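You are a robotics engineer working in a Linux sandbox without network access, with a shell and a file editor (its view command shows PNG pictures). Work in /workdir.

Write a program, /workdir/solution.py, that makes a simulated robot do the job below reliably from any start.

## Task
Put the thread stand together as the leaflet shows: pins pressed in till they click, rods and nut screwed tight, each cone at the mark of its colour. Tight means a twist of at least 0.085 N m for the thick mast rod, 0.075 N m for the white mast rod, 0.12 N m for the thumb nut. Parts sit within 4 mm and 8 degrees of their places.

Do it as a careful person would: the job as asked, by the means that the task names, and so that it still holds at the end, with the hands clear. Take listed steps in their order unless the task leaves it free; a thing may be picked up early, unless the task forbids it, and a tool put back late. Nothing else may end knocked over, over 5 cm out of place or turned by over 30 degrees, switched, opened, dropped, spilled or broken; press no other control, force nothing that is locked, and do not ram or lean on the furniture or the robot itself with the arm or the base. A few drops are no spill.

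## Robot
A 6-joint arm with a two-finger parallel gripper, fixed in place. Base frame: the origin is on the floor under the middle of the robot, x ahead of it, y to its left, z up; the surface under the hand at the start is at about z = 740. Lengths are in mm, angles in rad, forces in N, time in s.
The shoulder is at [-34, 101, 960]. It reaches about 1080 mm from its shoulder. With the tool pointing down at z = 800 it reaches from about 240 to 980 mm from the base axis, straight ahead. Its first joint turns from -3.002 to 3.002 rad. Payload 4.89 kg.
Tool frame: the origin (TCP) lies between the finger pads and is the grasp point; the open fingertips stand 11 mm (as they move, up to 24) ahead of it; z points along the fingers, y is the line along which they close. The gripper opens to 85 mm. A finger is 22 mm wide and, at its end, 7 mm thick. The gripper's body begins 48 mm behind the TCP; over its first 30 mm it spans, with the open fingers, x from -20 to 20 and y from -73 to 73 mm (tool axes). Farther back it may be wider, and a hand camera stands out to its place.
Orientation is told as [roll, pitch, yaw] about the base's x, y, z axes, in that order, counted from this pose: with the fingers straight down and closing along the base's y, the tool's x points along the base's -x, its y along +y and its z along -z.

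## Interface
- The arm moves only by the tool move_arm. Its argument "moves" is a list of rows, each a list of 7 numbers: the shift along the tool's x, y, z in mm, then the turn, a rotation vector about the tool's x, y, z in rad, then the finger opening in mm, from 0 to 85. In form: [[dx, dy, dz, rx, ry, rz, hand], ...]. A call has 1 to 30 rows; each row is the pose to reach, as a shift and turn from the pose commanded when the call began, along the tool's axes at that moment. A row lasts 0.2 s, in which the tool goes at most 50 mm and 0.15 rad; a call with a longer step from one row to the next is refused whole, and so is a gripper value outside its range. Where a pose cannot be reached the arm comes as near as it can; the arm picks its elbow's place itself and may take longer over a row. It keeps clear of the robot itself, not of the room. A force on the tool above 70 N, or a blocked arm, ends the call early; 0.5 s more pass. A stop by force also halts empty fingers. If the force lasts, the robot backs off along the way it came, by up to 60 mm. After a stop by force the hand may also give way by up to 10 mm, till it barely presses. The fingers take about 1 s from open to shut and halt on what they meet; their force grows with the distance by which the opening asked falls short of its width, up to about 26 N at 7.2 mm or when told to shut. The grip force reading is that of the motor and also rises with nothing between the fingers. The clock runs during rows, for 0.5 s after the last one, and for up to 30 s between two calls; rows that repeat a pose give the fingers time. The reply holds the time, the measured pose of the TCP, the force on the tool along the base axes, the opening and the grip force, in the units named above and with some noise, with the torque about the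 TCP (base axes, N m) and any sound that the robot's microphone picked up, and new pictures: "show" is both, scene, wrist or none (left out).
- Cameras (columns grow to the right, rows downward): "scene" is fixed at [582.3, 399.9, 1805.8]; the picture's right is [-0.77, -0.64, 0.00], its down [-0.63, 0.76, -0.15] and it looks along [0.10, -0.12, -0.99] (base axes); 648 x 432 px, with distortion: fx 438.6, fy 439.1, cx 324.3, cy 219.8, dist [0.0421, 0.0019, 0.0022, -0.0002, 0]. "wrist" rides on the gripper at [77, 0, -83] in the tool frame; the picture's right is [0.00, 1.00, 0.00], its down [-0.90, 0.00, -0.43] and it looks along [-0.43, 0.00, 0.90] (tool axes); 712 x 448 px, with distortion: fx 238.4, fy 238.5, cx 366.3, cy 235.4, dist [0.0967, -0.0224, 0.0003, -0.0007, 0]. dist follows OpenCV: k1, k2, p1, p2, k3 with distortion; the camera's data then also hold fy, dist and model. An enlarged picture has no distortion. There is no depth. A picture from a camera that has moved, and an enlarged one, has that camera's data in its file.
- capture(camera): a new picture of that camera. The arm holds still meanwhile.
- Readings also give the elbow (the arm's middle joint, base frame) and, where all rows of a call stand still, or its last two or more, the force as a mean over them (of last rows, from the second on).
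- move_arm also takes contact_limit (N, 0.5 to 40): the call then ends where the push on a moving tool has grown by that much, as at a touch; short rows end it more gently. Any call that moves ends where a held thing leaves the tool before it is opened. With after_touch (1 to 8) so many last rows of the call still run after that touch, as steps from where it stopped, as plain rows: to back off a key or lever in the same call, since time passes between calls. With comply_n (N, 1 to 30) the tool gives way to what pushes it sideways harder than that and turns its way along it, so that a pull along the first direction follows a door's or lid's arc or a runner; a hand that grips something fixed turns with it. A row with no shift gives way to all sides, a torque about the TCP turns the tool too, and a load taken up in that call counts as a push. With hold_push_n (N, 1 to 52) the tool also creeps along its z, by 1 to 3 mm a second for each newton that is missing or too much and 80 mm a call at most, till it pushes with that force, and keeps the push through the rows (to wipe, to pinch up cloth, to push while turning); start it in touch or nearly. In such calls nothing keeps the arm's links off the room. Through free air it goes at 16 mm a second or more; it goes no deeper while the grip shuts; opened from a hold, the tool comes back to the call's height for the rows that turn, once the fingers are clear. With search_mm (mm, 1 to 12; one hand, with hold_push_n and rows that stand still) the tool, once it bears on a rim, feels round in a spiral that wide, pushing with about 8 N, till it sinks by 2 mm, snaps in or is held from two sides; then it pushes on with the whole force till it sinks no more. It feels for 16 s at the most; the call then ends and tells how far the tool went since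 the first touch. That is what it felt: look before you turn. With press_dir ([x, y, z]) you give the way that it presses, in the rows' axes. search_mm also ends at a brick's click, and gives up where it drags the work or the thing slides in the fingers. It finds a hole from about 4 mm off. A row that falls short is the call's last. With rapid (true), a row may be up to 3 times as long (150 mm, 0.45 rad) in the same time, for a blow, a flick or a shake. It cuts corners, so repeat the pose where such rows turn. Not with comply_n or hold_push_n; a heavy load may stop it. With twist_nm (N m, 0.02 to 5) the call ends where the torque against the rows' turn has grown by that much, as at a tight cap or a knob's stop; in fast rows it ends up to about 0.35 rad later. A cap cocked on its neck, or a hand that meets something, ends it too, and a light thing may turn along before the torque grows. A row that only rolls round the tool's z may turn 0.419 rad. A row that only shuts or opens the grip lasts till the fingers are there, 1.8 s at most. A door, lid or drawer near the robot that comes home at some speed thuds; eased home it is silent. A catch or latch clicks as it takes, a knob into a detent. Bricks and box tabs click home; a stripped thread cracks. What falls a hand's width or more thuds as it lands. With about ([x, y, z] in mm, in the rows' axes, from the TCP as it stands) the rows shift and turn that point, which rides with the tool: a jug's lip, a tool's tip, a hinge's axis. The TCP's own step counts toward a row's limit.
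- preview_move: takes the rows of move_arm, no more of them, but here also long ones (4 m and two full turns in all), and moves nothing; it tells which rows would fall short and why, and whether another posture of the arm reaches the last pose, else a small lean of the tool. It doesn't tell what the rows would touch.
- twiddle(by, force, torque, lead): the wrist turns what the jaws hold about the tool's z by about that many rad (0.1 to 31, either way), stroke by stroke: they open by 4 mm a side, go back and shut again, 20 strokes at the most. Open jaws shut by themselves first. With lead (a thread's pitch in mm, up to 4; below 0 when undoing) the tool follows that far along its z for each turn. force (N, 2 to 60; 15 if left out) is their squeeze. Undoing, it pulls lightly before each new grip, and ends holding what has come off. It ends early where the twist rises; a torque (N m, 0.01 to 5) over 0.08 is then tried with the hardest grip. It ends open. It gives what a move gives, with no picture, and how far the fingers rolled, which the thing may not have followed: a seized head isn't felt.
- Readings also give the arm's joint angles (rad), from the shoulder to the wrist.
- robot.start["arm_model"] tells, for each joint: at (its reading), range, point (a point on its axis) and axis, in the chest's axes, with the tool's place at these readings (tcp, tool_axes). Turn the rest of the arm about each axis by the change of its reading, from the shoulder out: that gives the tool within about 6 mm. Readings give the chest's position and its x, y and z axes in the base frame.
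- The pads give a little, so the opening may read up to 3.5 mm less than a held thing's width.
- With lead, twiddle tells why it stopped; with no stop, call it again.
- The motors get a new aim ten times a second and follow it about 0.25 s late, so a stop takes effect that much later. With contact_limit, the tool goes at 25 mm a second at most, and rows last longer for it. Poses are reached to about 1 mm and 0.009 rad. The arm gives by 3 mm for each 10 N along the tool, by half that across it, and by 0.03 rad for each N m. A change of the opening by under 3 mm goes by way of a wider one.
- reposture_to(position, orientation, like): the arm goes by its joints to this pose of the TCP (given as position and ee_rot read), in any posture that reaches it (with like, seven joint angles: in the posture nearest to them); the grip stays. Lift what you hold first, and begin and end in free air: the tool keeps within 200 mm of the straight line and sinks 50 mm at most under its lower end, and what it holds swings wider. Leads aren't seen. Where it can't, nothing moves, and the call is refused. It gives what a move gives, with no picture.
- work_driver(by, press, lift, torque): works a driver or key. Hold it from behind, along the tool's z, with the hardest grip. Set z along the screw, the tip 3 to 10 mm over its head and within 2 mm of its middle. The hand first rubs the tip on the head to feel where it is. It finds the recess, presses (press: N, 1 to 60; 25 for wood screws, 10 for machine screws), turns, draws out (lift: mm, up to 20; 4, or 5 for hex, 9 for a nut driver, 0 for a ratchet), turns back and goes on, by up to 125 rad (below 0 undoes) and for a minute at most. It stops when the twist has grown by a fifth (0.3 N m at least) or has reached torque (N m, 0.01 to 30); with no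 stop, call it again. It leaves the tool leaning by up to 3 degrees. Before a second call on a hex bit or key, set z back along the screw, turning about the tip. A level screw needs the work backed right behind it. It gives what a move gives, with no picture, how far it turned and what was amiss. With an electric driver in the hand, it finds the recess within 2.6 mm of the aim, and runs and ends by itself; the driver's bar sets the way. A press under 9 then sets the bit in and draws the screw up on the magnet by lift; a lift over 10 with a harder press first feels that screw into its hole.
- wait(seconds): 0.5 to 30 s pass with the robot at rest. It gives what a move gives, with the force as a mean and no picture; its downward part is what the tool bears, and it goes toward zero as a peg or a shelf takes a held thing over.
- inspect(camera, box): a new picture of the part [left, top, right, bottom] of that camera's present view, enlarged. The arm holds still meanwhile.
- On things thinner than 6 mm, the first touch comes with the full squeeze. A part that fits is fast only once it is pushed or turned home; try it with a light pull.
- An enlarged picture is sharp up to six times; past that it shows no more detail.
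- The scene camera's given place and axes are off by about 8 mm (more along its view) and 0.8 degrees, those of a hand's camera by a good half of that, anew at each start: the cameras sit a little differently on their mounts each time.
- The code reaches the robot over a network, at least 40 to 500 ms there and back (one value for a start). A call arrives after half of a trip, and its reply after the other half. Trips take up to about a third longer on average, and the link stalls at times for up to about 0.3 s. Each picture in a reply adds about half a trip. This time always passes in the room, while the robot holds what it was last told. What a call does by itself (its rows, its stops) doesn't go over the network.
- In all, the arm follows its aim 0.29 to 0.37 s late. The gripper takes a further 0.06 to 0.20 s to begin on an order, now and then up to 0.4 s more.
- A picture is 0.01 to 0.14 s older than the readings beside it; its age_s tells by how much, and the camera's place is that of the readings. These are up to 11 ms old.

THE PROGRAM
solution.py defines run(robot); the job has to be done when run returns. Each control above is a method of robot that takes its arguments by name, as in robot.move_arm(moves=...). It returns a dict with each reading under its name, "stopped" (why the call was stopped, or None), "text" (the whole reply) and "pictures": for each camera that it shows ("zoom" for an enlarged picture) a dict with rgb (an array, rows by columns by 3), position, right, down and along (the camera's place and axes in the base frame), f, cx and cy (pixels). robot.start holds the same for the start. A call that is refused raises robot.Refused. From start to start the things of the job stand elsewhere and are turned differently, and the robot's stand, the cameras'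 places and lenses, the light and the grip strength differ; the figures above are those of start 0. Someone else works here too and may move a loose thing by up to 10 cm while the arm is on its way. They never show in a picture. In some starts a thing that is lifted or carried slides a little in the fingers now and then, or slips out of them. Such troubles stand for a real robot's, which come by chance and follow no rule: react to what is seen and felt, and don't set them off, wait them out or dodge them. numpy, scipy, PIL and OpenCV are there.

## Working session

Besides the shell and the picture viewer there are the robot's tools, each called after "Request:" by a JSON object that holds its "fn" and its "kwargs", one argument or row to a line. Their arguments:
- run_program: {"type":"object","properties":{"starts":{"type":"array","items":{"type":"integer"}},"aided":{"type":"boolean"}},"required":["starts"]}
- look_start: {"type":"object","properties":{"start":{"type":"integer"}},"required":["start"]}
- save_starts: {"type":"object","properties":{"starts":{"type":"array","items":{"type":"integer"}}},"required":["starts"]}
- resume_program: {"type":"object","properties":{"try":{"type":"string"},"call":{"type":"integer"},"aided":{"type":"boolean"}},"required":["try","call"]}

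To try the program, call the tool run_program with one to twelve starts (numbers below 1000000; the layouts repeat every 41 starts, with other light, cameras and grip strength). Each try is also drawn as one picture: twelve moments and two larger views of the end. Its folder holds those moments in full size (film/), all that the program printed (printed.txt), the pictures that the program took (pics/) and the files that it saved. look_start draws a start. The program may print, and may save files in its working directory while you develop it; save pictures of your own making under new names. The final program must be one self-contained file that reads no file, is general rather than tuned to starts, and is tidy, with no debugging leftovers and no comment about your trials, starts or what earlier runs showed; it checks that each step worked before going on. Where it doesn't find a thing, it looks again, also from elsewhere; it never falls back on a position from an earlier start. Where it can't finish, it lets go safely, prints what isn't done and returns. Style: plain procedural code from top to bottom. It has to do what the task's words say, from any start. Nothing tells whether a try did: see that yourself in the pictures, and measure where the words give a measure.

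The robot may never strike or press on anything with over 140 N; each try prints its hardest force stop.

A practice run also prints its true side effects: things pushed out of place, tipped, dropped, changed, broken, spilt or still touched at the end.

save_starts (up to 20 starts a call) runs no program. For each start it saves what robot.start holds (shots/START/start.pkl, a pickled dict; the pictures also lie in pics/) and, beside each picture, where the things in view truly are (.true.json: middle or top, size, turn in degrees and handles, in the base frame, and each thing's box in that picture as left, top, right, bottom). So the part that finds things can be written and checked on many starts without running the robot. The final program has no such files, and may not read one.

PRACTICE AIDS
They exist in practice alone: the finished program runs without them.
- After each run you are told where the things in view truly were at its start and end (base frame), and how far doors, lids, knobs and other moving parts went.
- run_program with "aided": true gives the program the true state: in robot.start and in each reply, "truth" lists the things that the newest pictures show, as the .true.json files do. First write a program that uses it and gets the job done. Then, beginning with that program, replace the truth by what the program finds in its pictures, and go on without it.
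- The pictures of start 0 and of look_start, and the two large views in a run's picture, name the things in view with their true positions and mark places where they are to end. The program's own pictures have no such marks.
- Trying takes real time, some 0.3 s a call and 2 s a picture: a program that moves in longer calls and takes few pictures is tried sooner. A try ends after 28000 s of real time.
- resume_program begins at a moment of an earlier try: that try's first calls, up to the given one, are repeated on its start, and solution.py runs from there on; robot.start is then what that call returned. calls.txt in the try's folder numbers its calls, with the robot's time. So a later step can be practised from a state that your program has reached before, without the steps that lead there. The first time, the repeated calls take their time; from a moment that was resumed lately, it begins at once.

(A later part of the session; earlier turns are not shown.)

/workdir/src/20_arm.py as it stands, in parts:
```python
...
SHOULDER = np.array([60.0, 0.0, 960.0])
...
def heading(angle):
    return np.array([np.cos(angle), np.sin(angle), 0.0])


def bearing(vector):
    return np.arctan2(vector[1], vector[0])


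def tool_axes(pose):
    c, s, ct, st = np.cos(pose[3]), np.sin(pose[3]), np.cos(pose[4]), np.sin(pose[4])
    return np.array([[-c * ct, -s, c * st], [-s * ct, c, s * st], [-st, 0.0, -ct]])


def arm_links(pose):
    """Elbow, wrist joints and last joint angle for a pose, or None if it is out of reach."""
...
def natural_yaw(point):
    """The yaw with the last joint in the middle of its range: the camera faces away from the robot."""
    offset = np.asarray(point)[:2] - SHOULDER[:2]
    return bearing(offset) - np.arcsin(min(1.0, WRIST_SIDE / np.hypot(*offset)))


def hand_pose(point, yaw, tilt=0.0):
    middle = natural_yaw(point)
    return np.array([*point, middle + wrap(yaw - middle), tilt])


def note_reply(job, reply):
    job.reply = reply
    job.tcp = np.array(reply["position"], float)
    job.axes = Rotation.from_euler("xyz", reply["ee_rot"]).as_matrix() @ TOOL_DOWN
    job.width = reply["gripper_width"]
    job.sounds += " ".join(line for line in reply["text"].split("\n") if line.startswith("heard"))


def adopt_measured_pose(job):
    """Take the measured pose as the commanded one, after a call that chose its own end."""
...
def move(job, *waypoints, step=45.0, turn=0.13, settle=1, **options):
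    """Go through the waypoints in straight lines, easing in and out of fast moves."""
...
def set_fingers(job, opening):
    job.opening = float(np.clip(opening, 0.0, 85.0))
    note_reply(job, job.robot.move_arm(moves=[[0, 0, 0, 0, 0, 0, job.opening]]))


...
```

```bash
cd /workdir && ls -la . src dev runs | head -80 && cat src/10_head.py src/20_arm.py
```

```text
.:
total 56
drwxr-xr-x  9 agent agent  4096 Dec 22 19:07 .
drwxr-xr-x 22 root  root   4096 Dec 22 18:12 ..
drwxr-xr-x  2 agent agent  4096 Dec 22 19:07 dev
-rw-r--r--  1 agent agent   624 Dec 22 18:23 mont.py
drwxr-xr-x  2 agent agent  4096 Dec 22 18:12 pics
drwxr-xr-x 12 agent agent  4096 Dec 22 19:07 runs
drwxr-xr-x 22 agent agent  4096 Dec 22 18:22 shots
-rw-r--r--  1 agent agent 15595 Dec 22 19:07 solution.py
drwxr-xr-x  2 agent agent  4096 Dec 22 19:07 src
drwxr-xr-x  3 agent agent  4096 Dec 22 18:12 start0
drwxr-xr-x  2 agent agent  4096 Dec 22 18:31 tmp

dev:
total 52
drwxr-xr-x 2 agent agent 4096 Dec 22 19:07 .
drwxr-xr-x 9 agent agent 4096 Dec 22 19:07 ..
-rw-r--r-- 1 agent agent 2176 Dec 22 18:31 cal0.py
-rw-r--r-- 1 agent agent 1705 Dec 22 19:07 collect1.py
-rw-r--r-- 1 agent agent 1211 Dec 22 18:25 e1.py
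-rw-r--r-- 1 agent agent  975 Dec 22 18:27 e2.py
-rw-r--r-- 1 agent agent 2296 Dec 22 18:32 e3.py
-rw-r--r-- 1 agent agent 1349 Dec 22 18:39 e4.py
-rw-r--r-- 1 agent agent  996 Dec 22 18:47 e5.py
-rw-r--r-- 1 agent agent 2337 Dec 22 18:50 e6.py
-rw-r--r-- 1 agent agent  961 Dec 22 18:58 e7.py
-rw-r--r-- 1 agent agent 3791 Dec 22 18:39 lib0.py
-rw-r--r-- 1 agent agent 1054 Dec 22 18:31 room.py

runs:
total 48
drwxr-xr-x 12 agent agent 4096 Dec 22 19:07 .
drwxr-xr-x  9 agent agent 4096 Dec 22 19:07 ..
drwxr-xr-x  4 agent agent 4096 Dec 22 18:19 001_start0
drwxr-xr-x  4 agent agent 4096 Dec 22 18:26 003_start0
drwxr-xr-x  4 agent agent 4096 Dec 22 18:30 004_start0
drwxr-xr-x  4 agent agent 4096 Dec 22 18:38 005_start0
drwxr-xr-x  4 agent agent 4096 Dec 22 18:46 006_start0
drwxr-xr-x  4 agent agent 4096 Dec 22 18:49 007_start0
drwxr-xr-x  4 agent agent 4096 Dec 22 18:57 008_start0
drwxr-xr-x  4 agent agent 4096 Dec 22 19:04 009_start0
drwxr-xr-x  4 agent agent 4096 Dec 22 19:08 010_start0
drwxr-xr-x  4 agent agent 4096 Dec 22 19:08 010_start3

src:
total 28
drwxr-xr-x 2 agent agent 4096 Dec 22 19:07 .
drwxr-xr-x 9 agent agent 4096 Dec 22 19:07 ..
-rw-r--r-- 1 agent agent  458 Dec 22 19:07 10_head.py
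-rw-r--r-- 1 agent agent 6070 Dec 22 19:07 20_arm.py
-rw-r--r-- 1 agent agent 7362 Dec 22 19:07 30_camera.py
"""Assemble the thread stand: thick rod, pins, holders, cones, white rod, guide ring, thumb nut.

Lengths are in mm and angles in rad. A hand pose is [x, y, z, yaw, tilt]: the fingers always
close along a level line, and a positive tilt points them away from the hand camera.
"""
from types import SimpleNamespace

import cv2
import numpy as np
from scipy import ndimage
from scipy.optimize import least_squares
from scipy.spatial.transform import Rotation

# ---------------------------------------------------------------- arm

SHOULDER = np.array([60.0, 0.0, 960.0])
UPPER_ARM, FOREARM, WRIST_SIDE, WRIST_LINK, WRIST_TO_TCP = 425.0, 392.0, 134.0, 100.0, 242.0
TOOL_DOWN = np.diag([-1.0, 1.0, -1.0])
UP = np.array([0.0, 0.0, 1.0])


class Trouble(Exception):
    """A step did not work out; the message says what was seen or felt."""


def wrap(angle, period=2 * np.pi):
    return (angle + period / 2) % period - period / 2


def heading(angle):
    return np.array([np.cos(angle), np.sin(angle), 0.0])


def bearing(vector):
    return np.arctan2(vector[1], vector[0])


def tool_axes(pose):
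    c, s, ct, st = np.cos(pose[3]), np.sin(pose[3]), np.cos(pose[4]), np.sin(pose[4])
    return np.array([[-c * ct, -s, c * st], [-s * ct, c, s * st], [-st, 0.0, -ct]])


def arm_links(pose):
    """Elbow, wrist joints and last joint angle for a pose, or None if it is out of reach."""
    axes = tool_axes(pose)
    wrist = pose[:3] - WRIST_TO_TCP * axes[:, 2]
    radius = np.hypot(*(wrist - SHOULDER)[:2])
    if radius < WRIST_SIDE + 60:
        return None
    swing = bearing(wrist - SHOULDER) - np.arcsin(WRIST_SIDE / radius)
    ahead, side = heading(swing), heading(swing + np.pi / 2)
    link = np.cross(side, axes[:, 2])
    if np.linalg.norm(link) < 0.35:
        return None
    link /= np.linalg.norm(link)
    corner = wrist + WRIST_LINK * link
    out, rise = (corner - SHOULDER) @ ahead, corner[2] - SHOULDER[2]
    span = np.hypot(out, rise)
    if not 150 < span < UPPER_ARM + FOREARM - 1.5:
        return None
    lift = np.arctan2(rise, out) + np.arccos(
        (span ** 2 + UPPER_ARM ** 2 - FOREARM ** 2) / (2 * span * UPPER_ARM))
    roll = np.arctan2(np.cross(link, axes[:, 0]) @ axes[:, 2], link @ axes[:, 0])
    roll = swing - pose[3] + wrap(roll - swing + pose[3])
    if abs(roll) > 2.98 or abs(swing) > 2.9:
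        return None
    elbow = SHOULDER + UPPER_ARM * (np.cos(lift) * ahead + np.sin(lift) * UP)
    return SimpleNamespace(elbow=elbow, forearm_end=corner - WRIST_SIDE * side, corner=corner,
                           wrist=wrist, roll=roll, stretch=span)


def natural_yaw(point):
    """The yaw with the last joint in the middle of its range: the camera faces away from the robot."""
    offset = np.asarray(point)[:2] - SHOULDER[:2]
    return bearing(offset) - np.arcsin(min(1.0, WRIST_SIDE / np.hypot(*offset)))


def hand_pose(point, yaw, tilt=0.0):
    middle = natural_yaw(point)
    return np.array([*point, middle + wrap(yaw - middle), tilt])


def note_reply(job, reply):
    job.reply = reply
    job.tcp = np.array(reply["position"], float)
    job.axes = Rotation.from_euler("xyz", reply["ee_rot"]).as_matrix() @ TOOL_DOWN
    job.width = reply["gripper_width"]
    job.sounds += " ".join(line for line in reply["text"].split("\n") if line.startswith("heard"))


def adopt_measured_pose(job):
    """Take the measured pose as the commanded one, after a call that chose its own end."""
    job.aim, job.aim_axes, job.trust = job.tcp.copy(), job.axes.copy(), 1
    swing, roll = job.reply["joint angles"][0], job.reply["joint angles"][6]
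    yaw = bearing(job.axes[:, 1]) - np.pi / 2
    tilt = np.arctan2(job.axes[:, 2] @ heading(yaw), -job.axes[2, 2])
    job.pose = np.array([*job.tcp, swing - roll + wrap(yaw - swing + roll), tilt])


def send_rows(job, poses, **options):
    """One call through these poses. Returns why it ended early, or None."""
    rows = [[*(job.aim_axes.T @ (pose[:3] - job.aim)),
             *Rotation.from_matrix(job.aim_axes.T @ tool_axes(pose)).as_rotvec(), job.opening]
            for pose in poses]
    first = job.pose
    note_reply(job, job.robot.move_arm(moves=np.round(rows, 4).tolist(), **options))
    stop = job.reply["stopped"]
    if not stop and "out of reach" in job.reply["text"]:
        stop = "out of reach"
    if stop and "row's line" in stop and np.allclose(first[3:], poses[-1][3:], atol=0.02):
        way = poses[-1][:3] - first[:3]
        share = (job.tcp - first[:3]) @ way / max(way @ way, 1e-9)
        job.pose = np.array([*(first[:3] + share * way), *poses[-1][3:]])
    elif stop:
        adopt_measured_pose(job)
        return stop
    else:
        job.pose = np.array(poses[-1], float)
    job.aim, job.aim_axes = job.pose[:3].copy(), tool_axes(job.pose)
    if not options and np.linalg.norm(job.reply["wrist_force"]) < 2.5:
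        job.trust = min(job.trust + 1, 12)
        slip = Rotation.from_matrix(job.axes @ job.aim_axes.T).as_rotvec()
        job.aim += (job.tcp - job.aim) / job.trust
        job.aim_axes = Rotation.from_rotvec(slip / job.trust).as_matrix() @ job.aim_axes
    return stop


def move(job, *waypoints, step=45.0, turn=0.13, settle=1, **options):
    """Go through the waypoints in straight lines, easing in and out of fast moves."""
    corners = np.array([job.pose, *waypoints], float)
    legs = np.diff(corners, axis=0)
    rows = np.maximum(np.linalg.norm(legs[:, :3], axis=1) / step, np.linalg.norm(legs[:, 3:], axis=1) / turn)
    marks = np.concatenate([[0.0], np.cumsum(rows + 1e-6)])
    count = max(1, int(np.ceil(marks[-1] - 0.01)))
    poses = []
    for part in np.array_split(np.arange(count), -(-count // 24)):
        shares = np.ones(len(part))
        if step > 10 and len(part) > 1:
            shares = np.concatenate([[0.35, 0.65], shares[2:], [0.65, 0.35]])
        at = (part[0] + np.cumsum(shares)) * marks[-1] / count
        poses = list(np.stack([np.interp(at, marks, column) for column in corners.T], axis=1))
        stop = send_rows(job, poses + [poses[-1]] * settle, **options)
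        if stop:
            return stop
    return None


def shifted(pose, shift):
    return pose + np.array([*shift, 0.0, 0.0])


def set_fingers(job, opening):
    job.opening = float(np.clip(opening, 0.0, 85.0))
    note_reply(job, job.robot.move_arm(moves=[[0, 0, 0, 0, 0, 0, job.opening]]))


def mean_force(job, seconds=0.6):
    note_reply(job, job.robot.wait(seconds=seconds))
    return np.array(job.reply.get("mean force", job.reply["wrist_force"]), float)
```

```bash
cd /workdir && cat src/30_camera.py dev/collect1.py && cat dev/cal0.py
```

```text
# ---------------------------------------------------------------- cameras

WOOD_CHROMA = np.array([0.28, -0.37])


def make_view(picture, mount=np.zeros(6)):
    """A picture with its camera's pose, corrected by a shift and a turn in the camera's own axes."""
    axes = np.stack([picture["right"], picture["down"], picture["along"]], axis=1)
    return SimpleNamespace(
        rgb=picture["rgb"], given=picture, centre=picture["position"] + axes @ mount[:3],
        axes=axes @ Rotation.from_rotvec(mount[3:]).as_matrix(),
        focal=np.array([picture["f"], picture.get("fy", picture["f"])]),
        middle=np.array([picture["cx"], picture["cy"]]) - 0.5, dist=picture.get("dist"))


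def project(view, points):
    """Pixel columns and rows of points; points behind or far beside the camera land far outside."""
    local = (np.asarray(points, float) - view.centre) @ view.axes
    depth = np.maximum(local[..., 2], 1e-3)
    x, y = local[..., 0] / depth, local[..., 1] / depth
    if view.dist is not None:
        k1, k2, p1, p2, k3 = view.dist
        r2 = np.minimum(x * x + y * y, 3.2)
        gain = 1 + r2 * (k1 + r2 * (k2 + r2 * k3))
        x, y = (x * gain + 2 * p1 * x * y + p2 * (r2 + 2 * x * x),
                y * gain + 2 * p2 * x * y + p1 * (r2 + 2 * y * y))
    return np.clip(np.stack([x, y], axis=-1) * view.focal + view.middle, -2e4, 2e4)


def unproject(view, pixels, height):
    """Where the rays through these pixels meet the level plane at this height."""
    flat = (np.asarray(pixels, float).reshape(-1, 2) - view.middle) / view.focal
    if view.dist is not None:
        flat = cv2.undistortPoints(flat[:, None], np.eye(3), np.asarray(view.dist, float))[:, 0]
    rays = np.column_stack([flat, np.ones(len(flat))]) @ view.axes.T
    return view.centre + rays * ((height - view.centre[2]) / np.minimum(rays[:, 2], -1e-3))[:, None]


def sample(image, pixels):
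    """Image values at pixel positions of any shape; zero outside the image."""
    flat = np.asarray(pixels, np.float32).reshape(-1, 2)
    padded = np.zeros((-(-len(flat) // 1024) * 1024, 2), np.float32)
    padded[:len(flat)] = flat
    values = cv2.remap(image, padded.reshape(-1, 1024, 2), None, cv2.INTER_LINEAR)
    return values.reshape(-1, *image.shape[2:])[:len(flat)].reshape(pixels.shape[:-1] + image.shape[2:])


def in_picture(view, pixels, border=2):
    rows, columns = view.rgb.shape[:2]
    return np.all((pixels >= border) & (pixels <= np.array([columns, rows]) - 1 - border), axis=-1)


def level_grid(centre, half, cell):
    """Points of a square level grid; rows run along y and columns along x."""
    ticks = np.arange(-round(half / cell), round(half / cell) + 1) * cell
    x, y = np.meshgrid(centre[0] + ticks, centre[1] + ticks)
    return np.stack([x, y, np.full_like(x, centre[2])], axis=-1)


def log_colours(rgb):
    """Per pixel: log of red over green, log of blue over green, log of brightness."""
    linear = rgb.astype(np.float32) + 4.0
    logs = np.log(linear)
    return np.stack([logs[..., 0] - logs[..., 1], logs[..., 2] - logs[..., 1],
                     np.log(linear.mean(axis=-1))], axis=-1)


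def wood_colour(rgb):
    """Log colour of the table top, as the most common colour near that of wood."""
    logs = log_colours(rgb[::3, ::3]).reshape(-1, 3)
    logs = logs[logs[:, 2] > np.percentile(logs[:, 2], 50)]
    chroma = WOOD_CHROMA
    for radius in (0.32, 0.22, 0.15, 0.1, 0.07, 0.07):
        near = np.linalg.norm(logs[:, :2] - chroma, axis=1) < radius
        if near.any():
            chroma = np.median(logs[near, :2], axis=0)
    return np.array([*chroma, np.median(logs[near if near.any() else slice(None), 2])], np.float32)


def box_around(view, points, margin):
    """The picture box, of the picture's own shape and at most six times enlarged, that holds the points."""
    size = np.array(view.rgb.shape[1::-1], float)
    pixels = project(view, points)
    low, high = pixels.min(axis=0) - margin, pixels.max(axis=0) + margin
    extent = size * np.clip(((high - low) / size).max(), 1 / 6, 1.0)
    corner = np.clip((low + high - extent) / 2, 0, size - extent)
    return [int(round(value)) for value in (*corner, *(corner + extent))]


def hand_view(job, pose=None):
    """The hand camera's view, without a new picture, for the present or a planned pose."""
    tcp, axes = (job.tcp, job.axes) if pose is None else (pose[:3], tool_axes(pose))
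    view = make_view(job.hand_picture, job.mount)
    turn = axes @ job.hand_picture_axes.T
    view.centre, view.axes = tcp + turn @ (view.centre - job.hand_picture_tcp), turn @ view.axes
    return view


def take_hand_picture(job, points=None, margin=12):
    """A picture from the hand camera, enlarged about the points if there are any."""
    if points is None:
        picture = job.robot.capture(camera="wrist")["pictures"]["wrist"]
    else:
        box = box_around(hand_view(job), points, margin)
        picture = job.robot.inspect(camera="wrist", box=box)["pictures"]["zoom"]
    return make_view(picture, job.mount)


def take_scene_picture(job, points=None, margin=4):
    if points is None:
        picture = job.robot.capture(camera="scene")["pictures"]["scene"]
    else:
        box = box_around(make_view(job.robot.start["pictures"]["scene"], job.scene_mount), points, margin)
        picture = job.robot.inspect(camera="scene", box=box)["pictures"]["zoom"]
    return make_view(picture, job.scene_mount)


def take_scene_mosaic(job, points, zoom=3):
    """One sharp picture of the scene round the points, joined from enlarged tiles."""
    whole = make_view(job.robot.start["pictures"]["scene"], job.scene_mount)
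    size = np.array(whole.rgb.shape[1::-1])
    pixels = np.clip(project(whole, points), 0, size)
    low, high = np.floor(pixels.min(axis=0)).astype(int), np.ceil(pixels.max(axis=0)).astype(int)
    tile = size // zoom + 8
    counts = np.maximum(np.ceil((high - low - 8) / (tile - 8)), 1).astype(int)
    joined = dict(whole.given, f=whole.focal[0] * zoom, cx=(whole.given["cx"] - low[0]) * zoom,
                  cy=(whole.given["cy"] - low[1]) * zoom, dist=None)
    joined["fy"] = joined["f"]
    shape = tuple(int(n) for n in (high - low) * zoom)
    total, weight = np.zeros((shape[1], shape[0], 3), np.float32), np.zeros(shape[::-1], np.float32)
    for left in np.linspace(low[0], max(low[0], high[0] - tile[0]), counts[0]):
        for top in np.linspace(low[1], max(low[1], high[1] - tile[1]), counts[1]):
            corner = np.minimum([left, top], size - tile).astype(int)
            box = [*corner.tolist(), *(corner + tile).tolist()]
            part = job.robot.inspect(camera="scene", box=box)["pictures"]["zoom"]
            scale = joined["f"] / part["f"]
            warp = np.array([[scale, 0, joined["cx"] - 0.5 - scale * (part["cx"] - 0.5)],
                             [0, scale, joined["cy"] - 0.5 - scale * (part["cy"] - 0.5)]])
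            feather = np.minimum(ndimage.distance_transform_cdt(np.pad(np.ones(part["rgb"].shape[:2]), 1))[1:-1, 1:-1],
                                 20).astype(np.float32)
            total += cv2.warpAffine(part["rgb"] * feather[..., None], warp, shape)
            weight += cv2.warpAffine(feather, warp, shape)
    joined["rgb"] = np.round(total / np.maximum(weight, 1e-6)[..., None]).astype(np.uint8)
    return make_view(joined, job.scene_mount)


import pickle
def run(robot):
    job = SimpleNamespace(robot=robot, sounds="", opening=85.0, mount=np.zeros(6), scene_mount=np.zeros(6))
    note_reply(job, robot.start); adopt_measured_pose(job); job.trust=12
    job.hand_picture, job.hand_picture_tcp, job.hand_picture_axes = robot.start["pictures"]["wrist"], job.tcp, job.axes
    data={'start':robot.start}
    B=np.array([t for t in robot.start['truth'] if 'base' in t['name']][0]['centre']); B[2]=756
    az=bearing(B-SHOULDER); a0=bearing(job.tcp-SHOULDER)
    pts=[hand_pose(SHOULDER+360*heading(a)+[0,0,80], 0) for a in np.linspace(a0,az-1.2,6)]
    for p in pts: p[3]=natural_yaw(p)
    print(move(job,*pts)); print(job.tcp-job.pose[:3], arm_links(job.pose), job.reply['elbow'], job.reply['joint angles'])
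    r=robot.capture(camera='scene'); data['scene']=r
    ring=np.array([B+560*heading(a) for a in np.linspace(0,6.28,24)])
    data['mosaic']=take_scene_mosaic(job,ring).given
    disc=np.array([B+95*heading(a) for a in np.linspace(0,6.28,24)])
    data['basezoom']=take_scene_picture(job,disc).given
    data['cal']=[]
    y0=natural_yaw(B)
    for dx,dy,z,dyaw,tilt in [(0,0,930,0,0),(20,0,880,-1.9,0),(0,40,880,1.9,0),(-70,-30,880,0,0.35),(70,0,890,0,-0.35),(0,0,850,0,0)]:
        p=np.array([*(B+dx*heading(y0+dyaw)+dy*heading(y0+dyaw+np.pi/2))[:2],z,y0+dyaw,tilt])
        s=move(job,p); L=arm_links(p); print(s, np.round(job.tcp-p[:3],1), L.roll if L else None, job.reply['joint angles'][6], np.round(L.elbow) if L else None, job.reply['elbow'])
        data['cal'].append((take_hand_picture(job,disc).given, job.reply))
        if z==930: data['overbase']=robot.capture(camera='wrist')
    pickle.dump(data,open('data.pkl','wb'))
import sys; sys.path.insert(0,'dev')
from lib0 import *
from scipy.optimize import least_squares
log=pickle.load(open('runs/003_start0/log.pkl','rb'))
def ortho(c,centre,half,res):
    g=np.arange(-half,half+1e-6,res); X,Y=np.meshgrid(g+centre[0],g+centre[1])
    uv=project(c,np.stack([X.ravel(),Y.ravel(),np.full(X.size,centre[2])],-1)).reshape(*X.shape,2).astype(np.float32)
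    return cv2.remap(c['rgb'],uv[...,0],uv[...,1],cv2.INTER_LINEAR),X,Y
obs=[]
for i,(tag,r) in enumerate(log):
    c=list(r['pictures'].values())[0]
    if i>9: break
    im,X,Y=ortho(c,[722,266,756],105,0.25)
    f=im.astype(float)+1
    for k in range(3):
        o=[j for j in range(3) if j!=k]
        s=np.log(f[...,k])-np.log(np.maximum(f[...,o[0]],f[...,o[1]]))
        th=[0.7,0.12,0.2][k]
        m=(s>th).astype(np.uint8)
        cs,_=cv2.findContours(m,cv2.RETR_EXTERNAL,cv2.CHAIN_APPROX_NONE)
        for q in cs:
            a=cv2.contourArea(q)/16
            if a<40: continue
            (x,y),rad=cv2.minEnclosingCircle(q)
            if a/(np.pi*(rad/4)**2)<0.88: continue
            M=cv2.moments(q); P=np.array([722-105+M['m10']/M['m00']/4,266-105+M['m01']/M['m00']/4,756])
            print(i,'dist' in c,k,P,np.sqrt(a/np.pi))
            obs.append((i,c,k,a>200,project(c,P)[0]))
def fix(c,x):
    c=dict(c); A=np.stack([c['right'],c['down'],c['along']],1)
    c['position']=c['position']+A@x[:3]; A=A@Rot.from_rotvec(x[3:6]).as_matrix()
    c['right'],c['down'],c['along']=A.T; return c
def res(x):
    out=[]
    for i,c,k,big,uv in obs:
        a=x[8]+[0,1,2][k]*2*np.pi/3; r=x[9] if big else x[10]
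        P=np.array([x[6]+r*np.cos(a),x[7]+r*np.sin(a),756])
        cc=fix(c,x); out+=list((project(cc,P)[0]-uv)/c['f']*np.linalg.norm(P-cc['position']))
    return np.array(out)
s=least_squares(res,[0,0,0,0,0,0,722,266,1.7,54,85]); np.set_printoptions(precision=4); print(s.x, np.degrees(s.x[8]), np.sqrt(np.mean(s.fun**2))); print(np.round(s.fun.reshape(-1,2),2).tolist())
print(np.sqrt(np.diag(np.linalg.inv(s.jac.T@s.jac)))*0.1)
np.save('tmp/cal0.npy',s.x)
for tag,r in log:
    for t in r['truth']:
        if 'leaflet' in t['name'] or 'block' in t['name']: print(t)
```

View /workdir/start0/pics/000_scene.png

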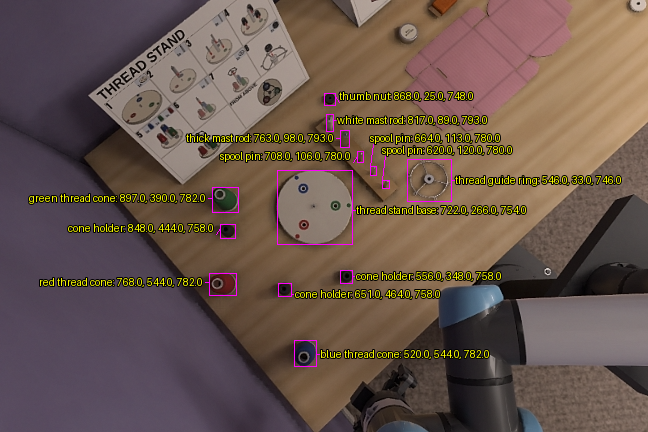

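```bash
cd /workdir && cat runs/010_start3/printed.txt; cat runs/010_start3/calls.txt | head -40; ls runs/010_start3 runs/010_start3/pics; python3 -c "
import pickle
s=pickle.load(open('shots/3/start.pkl','rb'))
print(s.keys())
print(s['arm_model'])
print(s['text'])
"; cat shots/3/pics/000_scene.true.json | head -c 5000
```

```text
out of reach
[0. 0. 0.] namespace(elbow=array([  -2.30701352,  -98.59887814, 1368.68214702]), forearm_end=array([ 201.86856954,  224.50252405, 1281.60852768]), corner=array([  88.59071542,  296.08553716, 1281.60852768]), wrist=array([ 142.01046917,  380.62060782, 1281.99806399]), roll=np.float64(0.2292395556781296), stretch=np.float64(417.08526634303644)) [-8.4, -95.7, 1370.1] [1.007, -0.278, 0.0, 2.072, 1.798, 1.574, 0.229]
None [ 1.1  1.5 -6.4] 0.0 -0.005 [ 306.   80. 1297.] [308.6, 89.2, 1295.3]
None [ 0.6  0.6 -2. ] 1.8738062683400458 1.876 [ 316.   76. 1291.] [313.8, 84.9, 1287.3]
None [ 0.5  0.2 -0.2] -1.9186988584282232 -1.918 [ 294.   72. 1307.] [290.7, 79.3, 1307.4]
None [-0.3  0.4 -0.9] -0.04904693005142635 -0.051 [ 244.   50. 1340.] [242.3, 55.6, 1341.5]
None [-0.1 -1.1 -1.8] 0.0 -0.005 [ 441.  124. 1101.] [437.2, 130.6, 1103.3]
None [ 1.  -1.2  0.2] 0.0 -0.005 [ 330.   88. 1276.] [329.7, 96.8, 1279.4]
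1 2.4 s move_arm
2 2.8 s capture
3 3.2 s inspect
4 3.8 s inspect
5 4.3 s inspect
6 4.8 s inspect
7 5.3 s inspect
8 5.8 s inspect
9 6.3 s inspect
10 10.7 s move_arm
11 11.0 s inspect
12 11.5 s capture
13 16.2 s move_arm
14 16.6 s inspect
15 21.3 s move_arm
16 25.9 s move_arm
17 26.2 s inspect
18 30.9 s move_arm
19 31.3 s inspect
20 34.2 s move_arm
21 34.6 s inspect
22 37.0 s move_arm
23 37.3 s inspect
runs/010_start3:
calls.txt
data.pkl
film
film.png
pics
printed.txt
solution.py

runs/010_start3/pics:
000_scene.json
000_scene.png
000_wrist.json
000_wrist.png
002_scene.json
002_scene.png
003_zoom.json
003_zoom.png
004_zoom.json
004_zoom.png
005_zoom.json
005_zoom.png
006_zoom.json
006_zoom.png
007_zoom.json
007_zoom.png
008_zoom.json
008_zoom.png
009_zoom.json
009_zoom.png
012_zoom.json
012_zoom.png
013_wrist.json
013_wrist.png
016_zoom.json
016_zoom.png
020_zoom.json
020_zoom.png
023_zoom.json
023_zoom.png
025_zoom.json
025_zoom.png
028_zoom.json
028_zoom.png
dict_keys(['stopped', 'text', 'time_s', 'position', 'ee_rot', 'wrist_force', 'ft_torque', 'gripper_width', 'grasp_force', 'joint angles', 'elbow', 'chest position', 'chest axes', 'pictures', 'arm_model'])
{'at': [1.08926, 0.06213, 0.0, 1.82369, 1.88583, 1.5708, 1.08943], 'range': [[-2.96706, 2.96706], [-1.65806, 1.95477], [0.0, 0.0], [0.03491, 2.86234], [-1.15192, 4.76475], [-2.96706, 2.96706], [-3.05433, 3.05433]], 'point': [[60.0, 0.0, 0.0], [-62.3, 63.9, 0.0], [-62.3, 63.9, 0.0], [66.0, 26.7, 424.2], [238.6, 357.0, 302.7], [126.1, 415.8, 302.7], [172.4, 504.4, 202.7]], 'axis': [[0.0, 0.0, 1.0], [-0.8863, 0.4631, 0.0], [0.0, 0.0, 0.0], [-0.8863, 0.4631, 0.0], [0.8863, -0.4631, 0.0], [-0.4631, -0.8863, 0.0], [0.0, 0.0, -1.0]], 'slides': [False, False, False, False, False, False, False], 'tcp': [172.4, 504.4, 60.7],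 'tool_axes': [[-1.0, 0.0002, 0.0], [0.0002, 1.0, 0.0], [0.0, 0.0, -1.0]]}
time_s: 0.0
position: [172.4, 504.5, 1020.7]
ee_rot: [0.0, 0.0, 0.0]
wrist_force: [0.0, 0.8, 0.3]
ft_torque: [0.0, -0.03, -0.02]
gripper_width: 85.4
grasp_force: 0.1
joint angles: [1.089, 0.063, 0.0, 1.824, 1.887, 1.571, 1.089]
elbow: [65.0, 25.6, 1385.9]
chest position: [-0.1, 0.0, 960.1]
chest axes: [[1.0, -0.0002, 0.0], [0.0002, 1.0, 0.0], [0.0, 0.0, 1.0]]
{"time_s": 0.0, "things": [{"name": "thread stand base", "centre": [713.0, 354.0, 754.0], "size": [184.0, 184.0, 28.0], "yaw": -104.0, "tilt": 0, "foot_top_z": [740.0, 768.0], "box": [258, 173, 318, 232]}, {"name": "cone holder", "centre": [764.0, 609.0, 758.0], "size": [32.0, 32.0, 36.0], "yaw": -162.0, "tilt": 0, "foot_top_z": [740.0, 776.0], "box": [210, 244, 222, 255]}, {"name": "red thread cone", "centre": [826.0, 548.0, 782.0], "size": [50.0, 52.0, 85.0], "yaw": -104.0, "tilt": 0, "foot_top_z": [740.0, 825.0], "box": [203, 211, 227, 230]}, {"name": "cone holder", "centre": [650.0, 589.0, 758.0], "size": [32.0, 32.0, 36.0], "yaw": -170.0, "tilt": 0, "foot_top_z": [740.0, 776.0], "box": [241, 266, 253, 276]}, {"name": "green thread cone", "centre": [963.0, 557.0, 782.0], "size": [50.0, 52.0, 85.0], "yaw": 95.0, "tilt": 0, "foot_top_z": [740.0, 825.0], "box": [169, 180, 194, 201]}, {"name": "cone holder", "centre": [548.0, 423.0, 758.0], "size": [32.0, 32.0, 36.0], "yaw": 154.0, "tilt": 0, "foot_top_z": [740.0, 776.0], "box": [305, 250, 315, 261]}, {"name": "blue thread cone", "centre": [481.0, 527.0, 782.0], "size": [50.0, 52.0, 85.0], "yaw": 65.0, "tilt": 0, "foot_top_z": [740.0, 825.0], "box": [293, 288, 311, 305]}, {"name": "thread guide ring", "centre": [531.0, 85.0, 746.0], "size": [97.0, 97.0, 12.0], "yaw": -56.0, "tilt": 0, "foot_top_z":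 [740.0, 752.0], "box": [373, 166, 406, 200]}, {"name": "thick mast rod", "centre": [763.0, 168.0, 793.0], "size": [19.0, 19.0, 97.0], "yaw": -99.0, "tilt": 0, "foot_top_z": [745.0, 842.0], "box": [315, 139, 322, 152]}, {"name": "white mast rod", "centre": [817.0, 160.0, 793.0], "size": [17.0, 17.0, 96.0], "yaw": -99.0, "tilt": 0, "foot_top_z": [745.0, 841.0], "box": [305, 125, 311, 139]}, {"name": "thumb nut", "centre": [829.0, 67.0, 748.0], "size": [27.0, 27.0, 16.0], "yaw": -68.0, "tilt": 0, "foot_top_z": [740.0, 756.0], "box": [323, 110, 331, 119]}]}
```

```bash
cd /workdir && python3 -c "
import pickle,cv2
for s in (0,3):
    d=pickle.load(open(f'runs/010_start{s}/data.pkl','rb'))
    m=d['mosaic']['rgb']; print(m.shape)
    cv2.imwrite(f'tmp/mos{s}.png',m[...,::-1])
    print(d['scene']['text'])
"; ls runs/010_start3/film
```

```text
(1296, 1404, 3)
taken
(1086, 1107, 3)
taken
00_0s.png
01_3s.png
02_3s.png
03_11s.png
04_16s.png
05_16s.png
06_21s.png
07_21s.png
08_31s.png
09_37s.png
10_37s.png
11_38s.png
```

View /workdir/tmp/mos3.png

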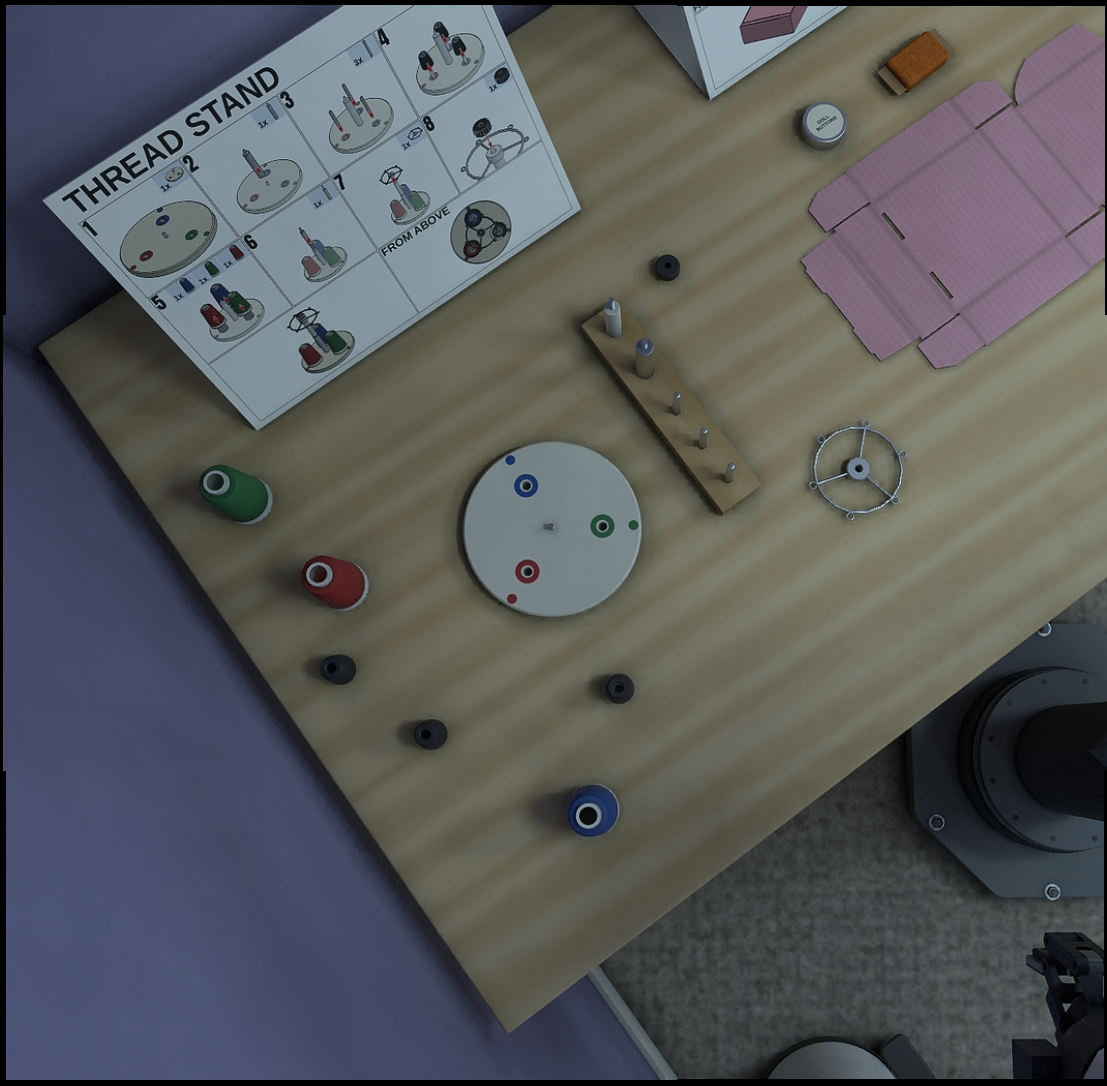

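```bash
cd /workdir && cat > dev/e8.py <<'EOF'

def run(robot):
    job = SimpleNamespace(robot=robot, sounds="", opening=85.0, mount=np.zeros(6), scene_mount=np.zeros(6))
    note_reply(job, robot.start); adopt_measured_pose(job); job.trust=12
    B=np.array([713,354,756.])
    az=bearing(B-SHOULDER); a0=bearing(job.tcp-SHOULDER)
    def prev(poses):
        rows = [[*(job.aim_axes.T @ (pose[:3] - job.aim)), *Rotation.from_matrix(job.aim_axes.T @ tool_axes(pose)).as_rotvec(), job.opening] for pose in poses]
        r=robot.preview_move(moves=np.round(rows,4).tolist()); print(list(r.keys()), r['text'])
    pts=[hand_pose(SHOULDER+360*heading(a)+[0,0,80], 0) for a in np.linspace(a0,az-1.2,6)]
    for p in pts: p[3]=natural_yaw(p)
    print(np.round(pts,2))
    prev(pts)
    print(move(job,*pts)); print(job.reply['text'])
    for i in range(3):
        set_fingers(job,85); print(job.reply['position'], job.reply['joint angles'])
    print(move(job,*pts[1:])); print(job.reply['text'])
EOF
cat src/10_head.py src/20_arm.py src/30_camera.py dev/e8.py > solution.py
```

```text
(no output)
```

Request:
{"fn": "run_program", "kwargs": {
  "starts": [3]
}}

```text
start 3: the program ran to its end; ended at 8 s after 6 calls; force stops 0; side effects: none; picture: runs/011_start3/film.png
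truly, at the start (base frame, mm): thread stand base middle [713.0, 354.0, 754.0], turned -104.0 degrees; cone holder middle [764.0, 609.0, 758.0], turned -162.0 degrees; red thread cone middle [826.0, 548.0, 782.0], turned -104.0 degrees; cone holder middle [650.0, 589.0, 758.0], turned -170.0 degrees; green thread cone middle [963.0, 557.0, 782.0], turned 95.0 degrees; cone holder middle [548.0, 423.0, 758.0], turned 154.0 degrees; blue thread cone middle [481.0, 527.0, 782.0], turned 65.0 degrees; thread guide ring middle [531.0, 85.0, 746.0], turned -56.0 degrees; thick mast rod middle [763.0, 168.0, 793.0], turned -99.0 degrees; white mast rod middle [817.0, 160.0, 793.0], turned -99.0 degrees; thumb nut middle [829.0, 67.0, 748.0], turned -68.0 degrees
truly, at the end (base frame, mm): thread stand base middle [713.0, 354.0, 754.0], turned -104.0 degrees; cone holder middle [764.0, 609.0, 758.0], turned -162.0 degrees; red thread cone middle [826.0, 548.0, 782.0], turned -104.0 degrees; cone holder middle [650.0, 589.0, 758.0], turned -170.0 degrees; green thread cone middle [963.0, 557.0, 782.0], turned 95.0 degrees; cone holder middle [548.0, 423.0, 758.0], turned 154.0 degrees; blue thread cone middle [481.0, 527.0, 782.0], turned 65.0 degrees; thread guide ring middle [531.0, 85.0, 746.0], turned -56.0 degrees; spool pin middle [620.0, 191.0, 780.0], turned -99.0 degrees; spool pin middle [664.0, 184.0, 780.0], turned -99.0 degrees; spool pin middle [708.0, 177.0, 780.0], turned -99.0 degrees; thick mast rod middle [763.0, 168.0, 793.0], turned -99.0 degrees; white mast rod middle [817.0, 160.0, 793.0], turned -99.0 degrees; thumb nut middle [829.0, 67.0, 748.0], turned -68.0 degrees
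[[ 1.3829e+02  3.5138e+02  1.0400e+03  9.7000e-01  0.0000e+00]
 [ 2.7214e+02  2.9085e+02  1.0400e+03  5.6000e-01  0.0000e+00]
 [ 3.7067e+02  1.8189e+02  1.0400e+03  1.5000e-01  0.0000e+00]
 [ 4.1747e+02  4.2630e+01  1.0400e+03 -2.6000e-01  0.0000e+00]
 [ 4.0473e+02 -1.0373e+02  1.0400e+03 -6.7000e-01  0.0000e+00]
 [ 3.3459e+02 -2.3281e+02  1.0400e+03 -1.0800e+00  0.0000e+00]]
['stopped', 'text', 'would fall short', 'pictures'] would fall short: row 1, 2, 3, 4, 5, 6 (row 1: the arm would meet the robot's body; short by 31.0 mm and 0.192 rad; another posture of the arm reaches the last pose)
out of reach
time_s: 2.7
position: [142.6, 381.6, 1040.1]
ee_rot: [-0.002, -0.004, 0.782]
wrist_force: [0.2, 0.3, 0.2]
ft_torque: [0.02, 0.01, -0.04]
gripper_width: 85.4
grasp_force: 0.1
joint angles: [1.009, -0.276, 0.0, 2.072, 1.798, 1.574, 0.227]
elbow: [-8.4, -94.7, 1370.1]
out of reach, approached as far as the arm can: row 8 (row 8: the arm would meet the robot's body; short by 20.0 mm and 0.122 rad)
joints allow a turn about the tool's z of: [2.793, -3.142]
chest position: [-0.1, 0.0, 960.1]
chest axes: [[1.0, 0.0, 0.0], [0.0, 1.0, 0.0], [0.0, 0.0, 1.0]]
[142.6, 381.8, 1040.1] [1.009, -0.276, 0.0, 2.07, 1.798, 1.574, 0.229]
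[142.6, 381.8, 1040.1] [1.009, -0.276, 0.0, 2.07, 1.798, 1.574, 0.229]
[142.6, 381.8, 1040.1] [1.009, -0.276, 0.0, 2.07, 1.798, 1.574, 0.229]
out of reach
time_s: 7.5
position: [143.4, 380.6, 1040.1]
ee_rot: [-0.003, -0.004, 0.78]
wrist_force: [-0.5, 0.2, -0.7]
ft_torque: [0.01, -0.02, -0.02]
gripper_width: 85.4
grasp_force: 0.0
joint angles: [1.007, -0.278, 0.0, 2.072, 1.796, 1.574, 0.225]
elbow: [-7.8, -94.3, 1367.7]
out of reach, approached as far as the arm can: row 1 (row 1: the arm would meet the robot's body; short by 15.0 mm and 0.017 rad)
joints allow a turn about the tool's z of: [2.793, -3.142]
chest position: [-0.1, 0.0, 960.1]
chest axes: [[1.0, 0.0, 0.0], [0.0, 1.0, 0.0], [0.0, 0.0, 1.0]]
```

```bash
cd /workdir && cat > dev/e9.py <<'EOF'

def run(robot):
    import re
    job = SimpleNamespace(robot=robot, sounds="", opening=85.0, mount=np.zeros(6), scene_mount=np.zeros(6))
    note_reply(job, robot.start); adopt_measured_pose(job); job.trust=12
    def prev(poses):
        rows = [[*(job.aim_axes.T @ (pose[:3] - job.aim)), *Rotation.from_matrix(job.aim_axes.T @ tool_axes(pose)).as_rotvec(), job.opening] for pose in poses]
        r=robot.preview_move(moves=np.round(rows,4).tolist()); return r['text']
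    a0=bearing(job.tcp-SHOULDER)
    for az in (-1.3,-0.6,0,0.6,1.2):
        for z in (770,900,1040):
            pts=[hand_pose(SHOULDER+560*heading(a)+[0,0,80], 0) for a in np.linspace(a0,az,5)]
            for p in pts: p[3]=natural_yaw(p)
            rs=np.arange(560,199,-20)
            for r in rs:
                p=hand_pose(np.array([*(SHOULDER+r*heading(az))[:2],z]),0); p[3]=natural_yaw(p); pts.append(p)
            t=prev(pts)
            m=re.search(r'row (\d+)',t)
            if m:
                k=int(m.group(1))-1; L=arm_links(pts[k])
                print(az,z,'r',rs[k-5] if k>=5 else ('early',k), np.round(L.elbow) if L else None, t[t.find('('):][:60])
            else: print(az,z,t)
EOF
cat src/10_head.py src/20_arm.py src/30_camera.py dev/e9.py > solution.py
```

```text
(no output)
```

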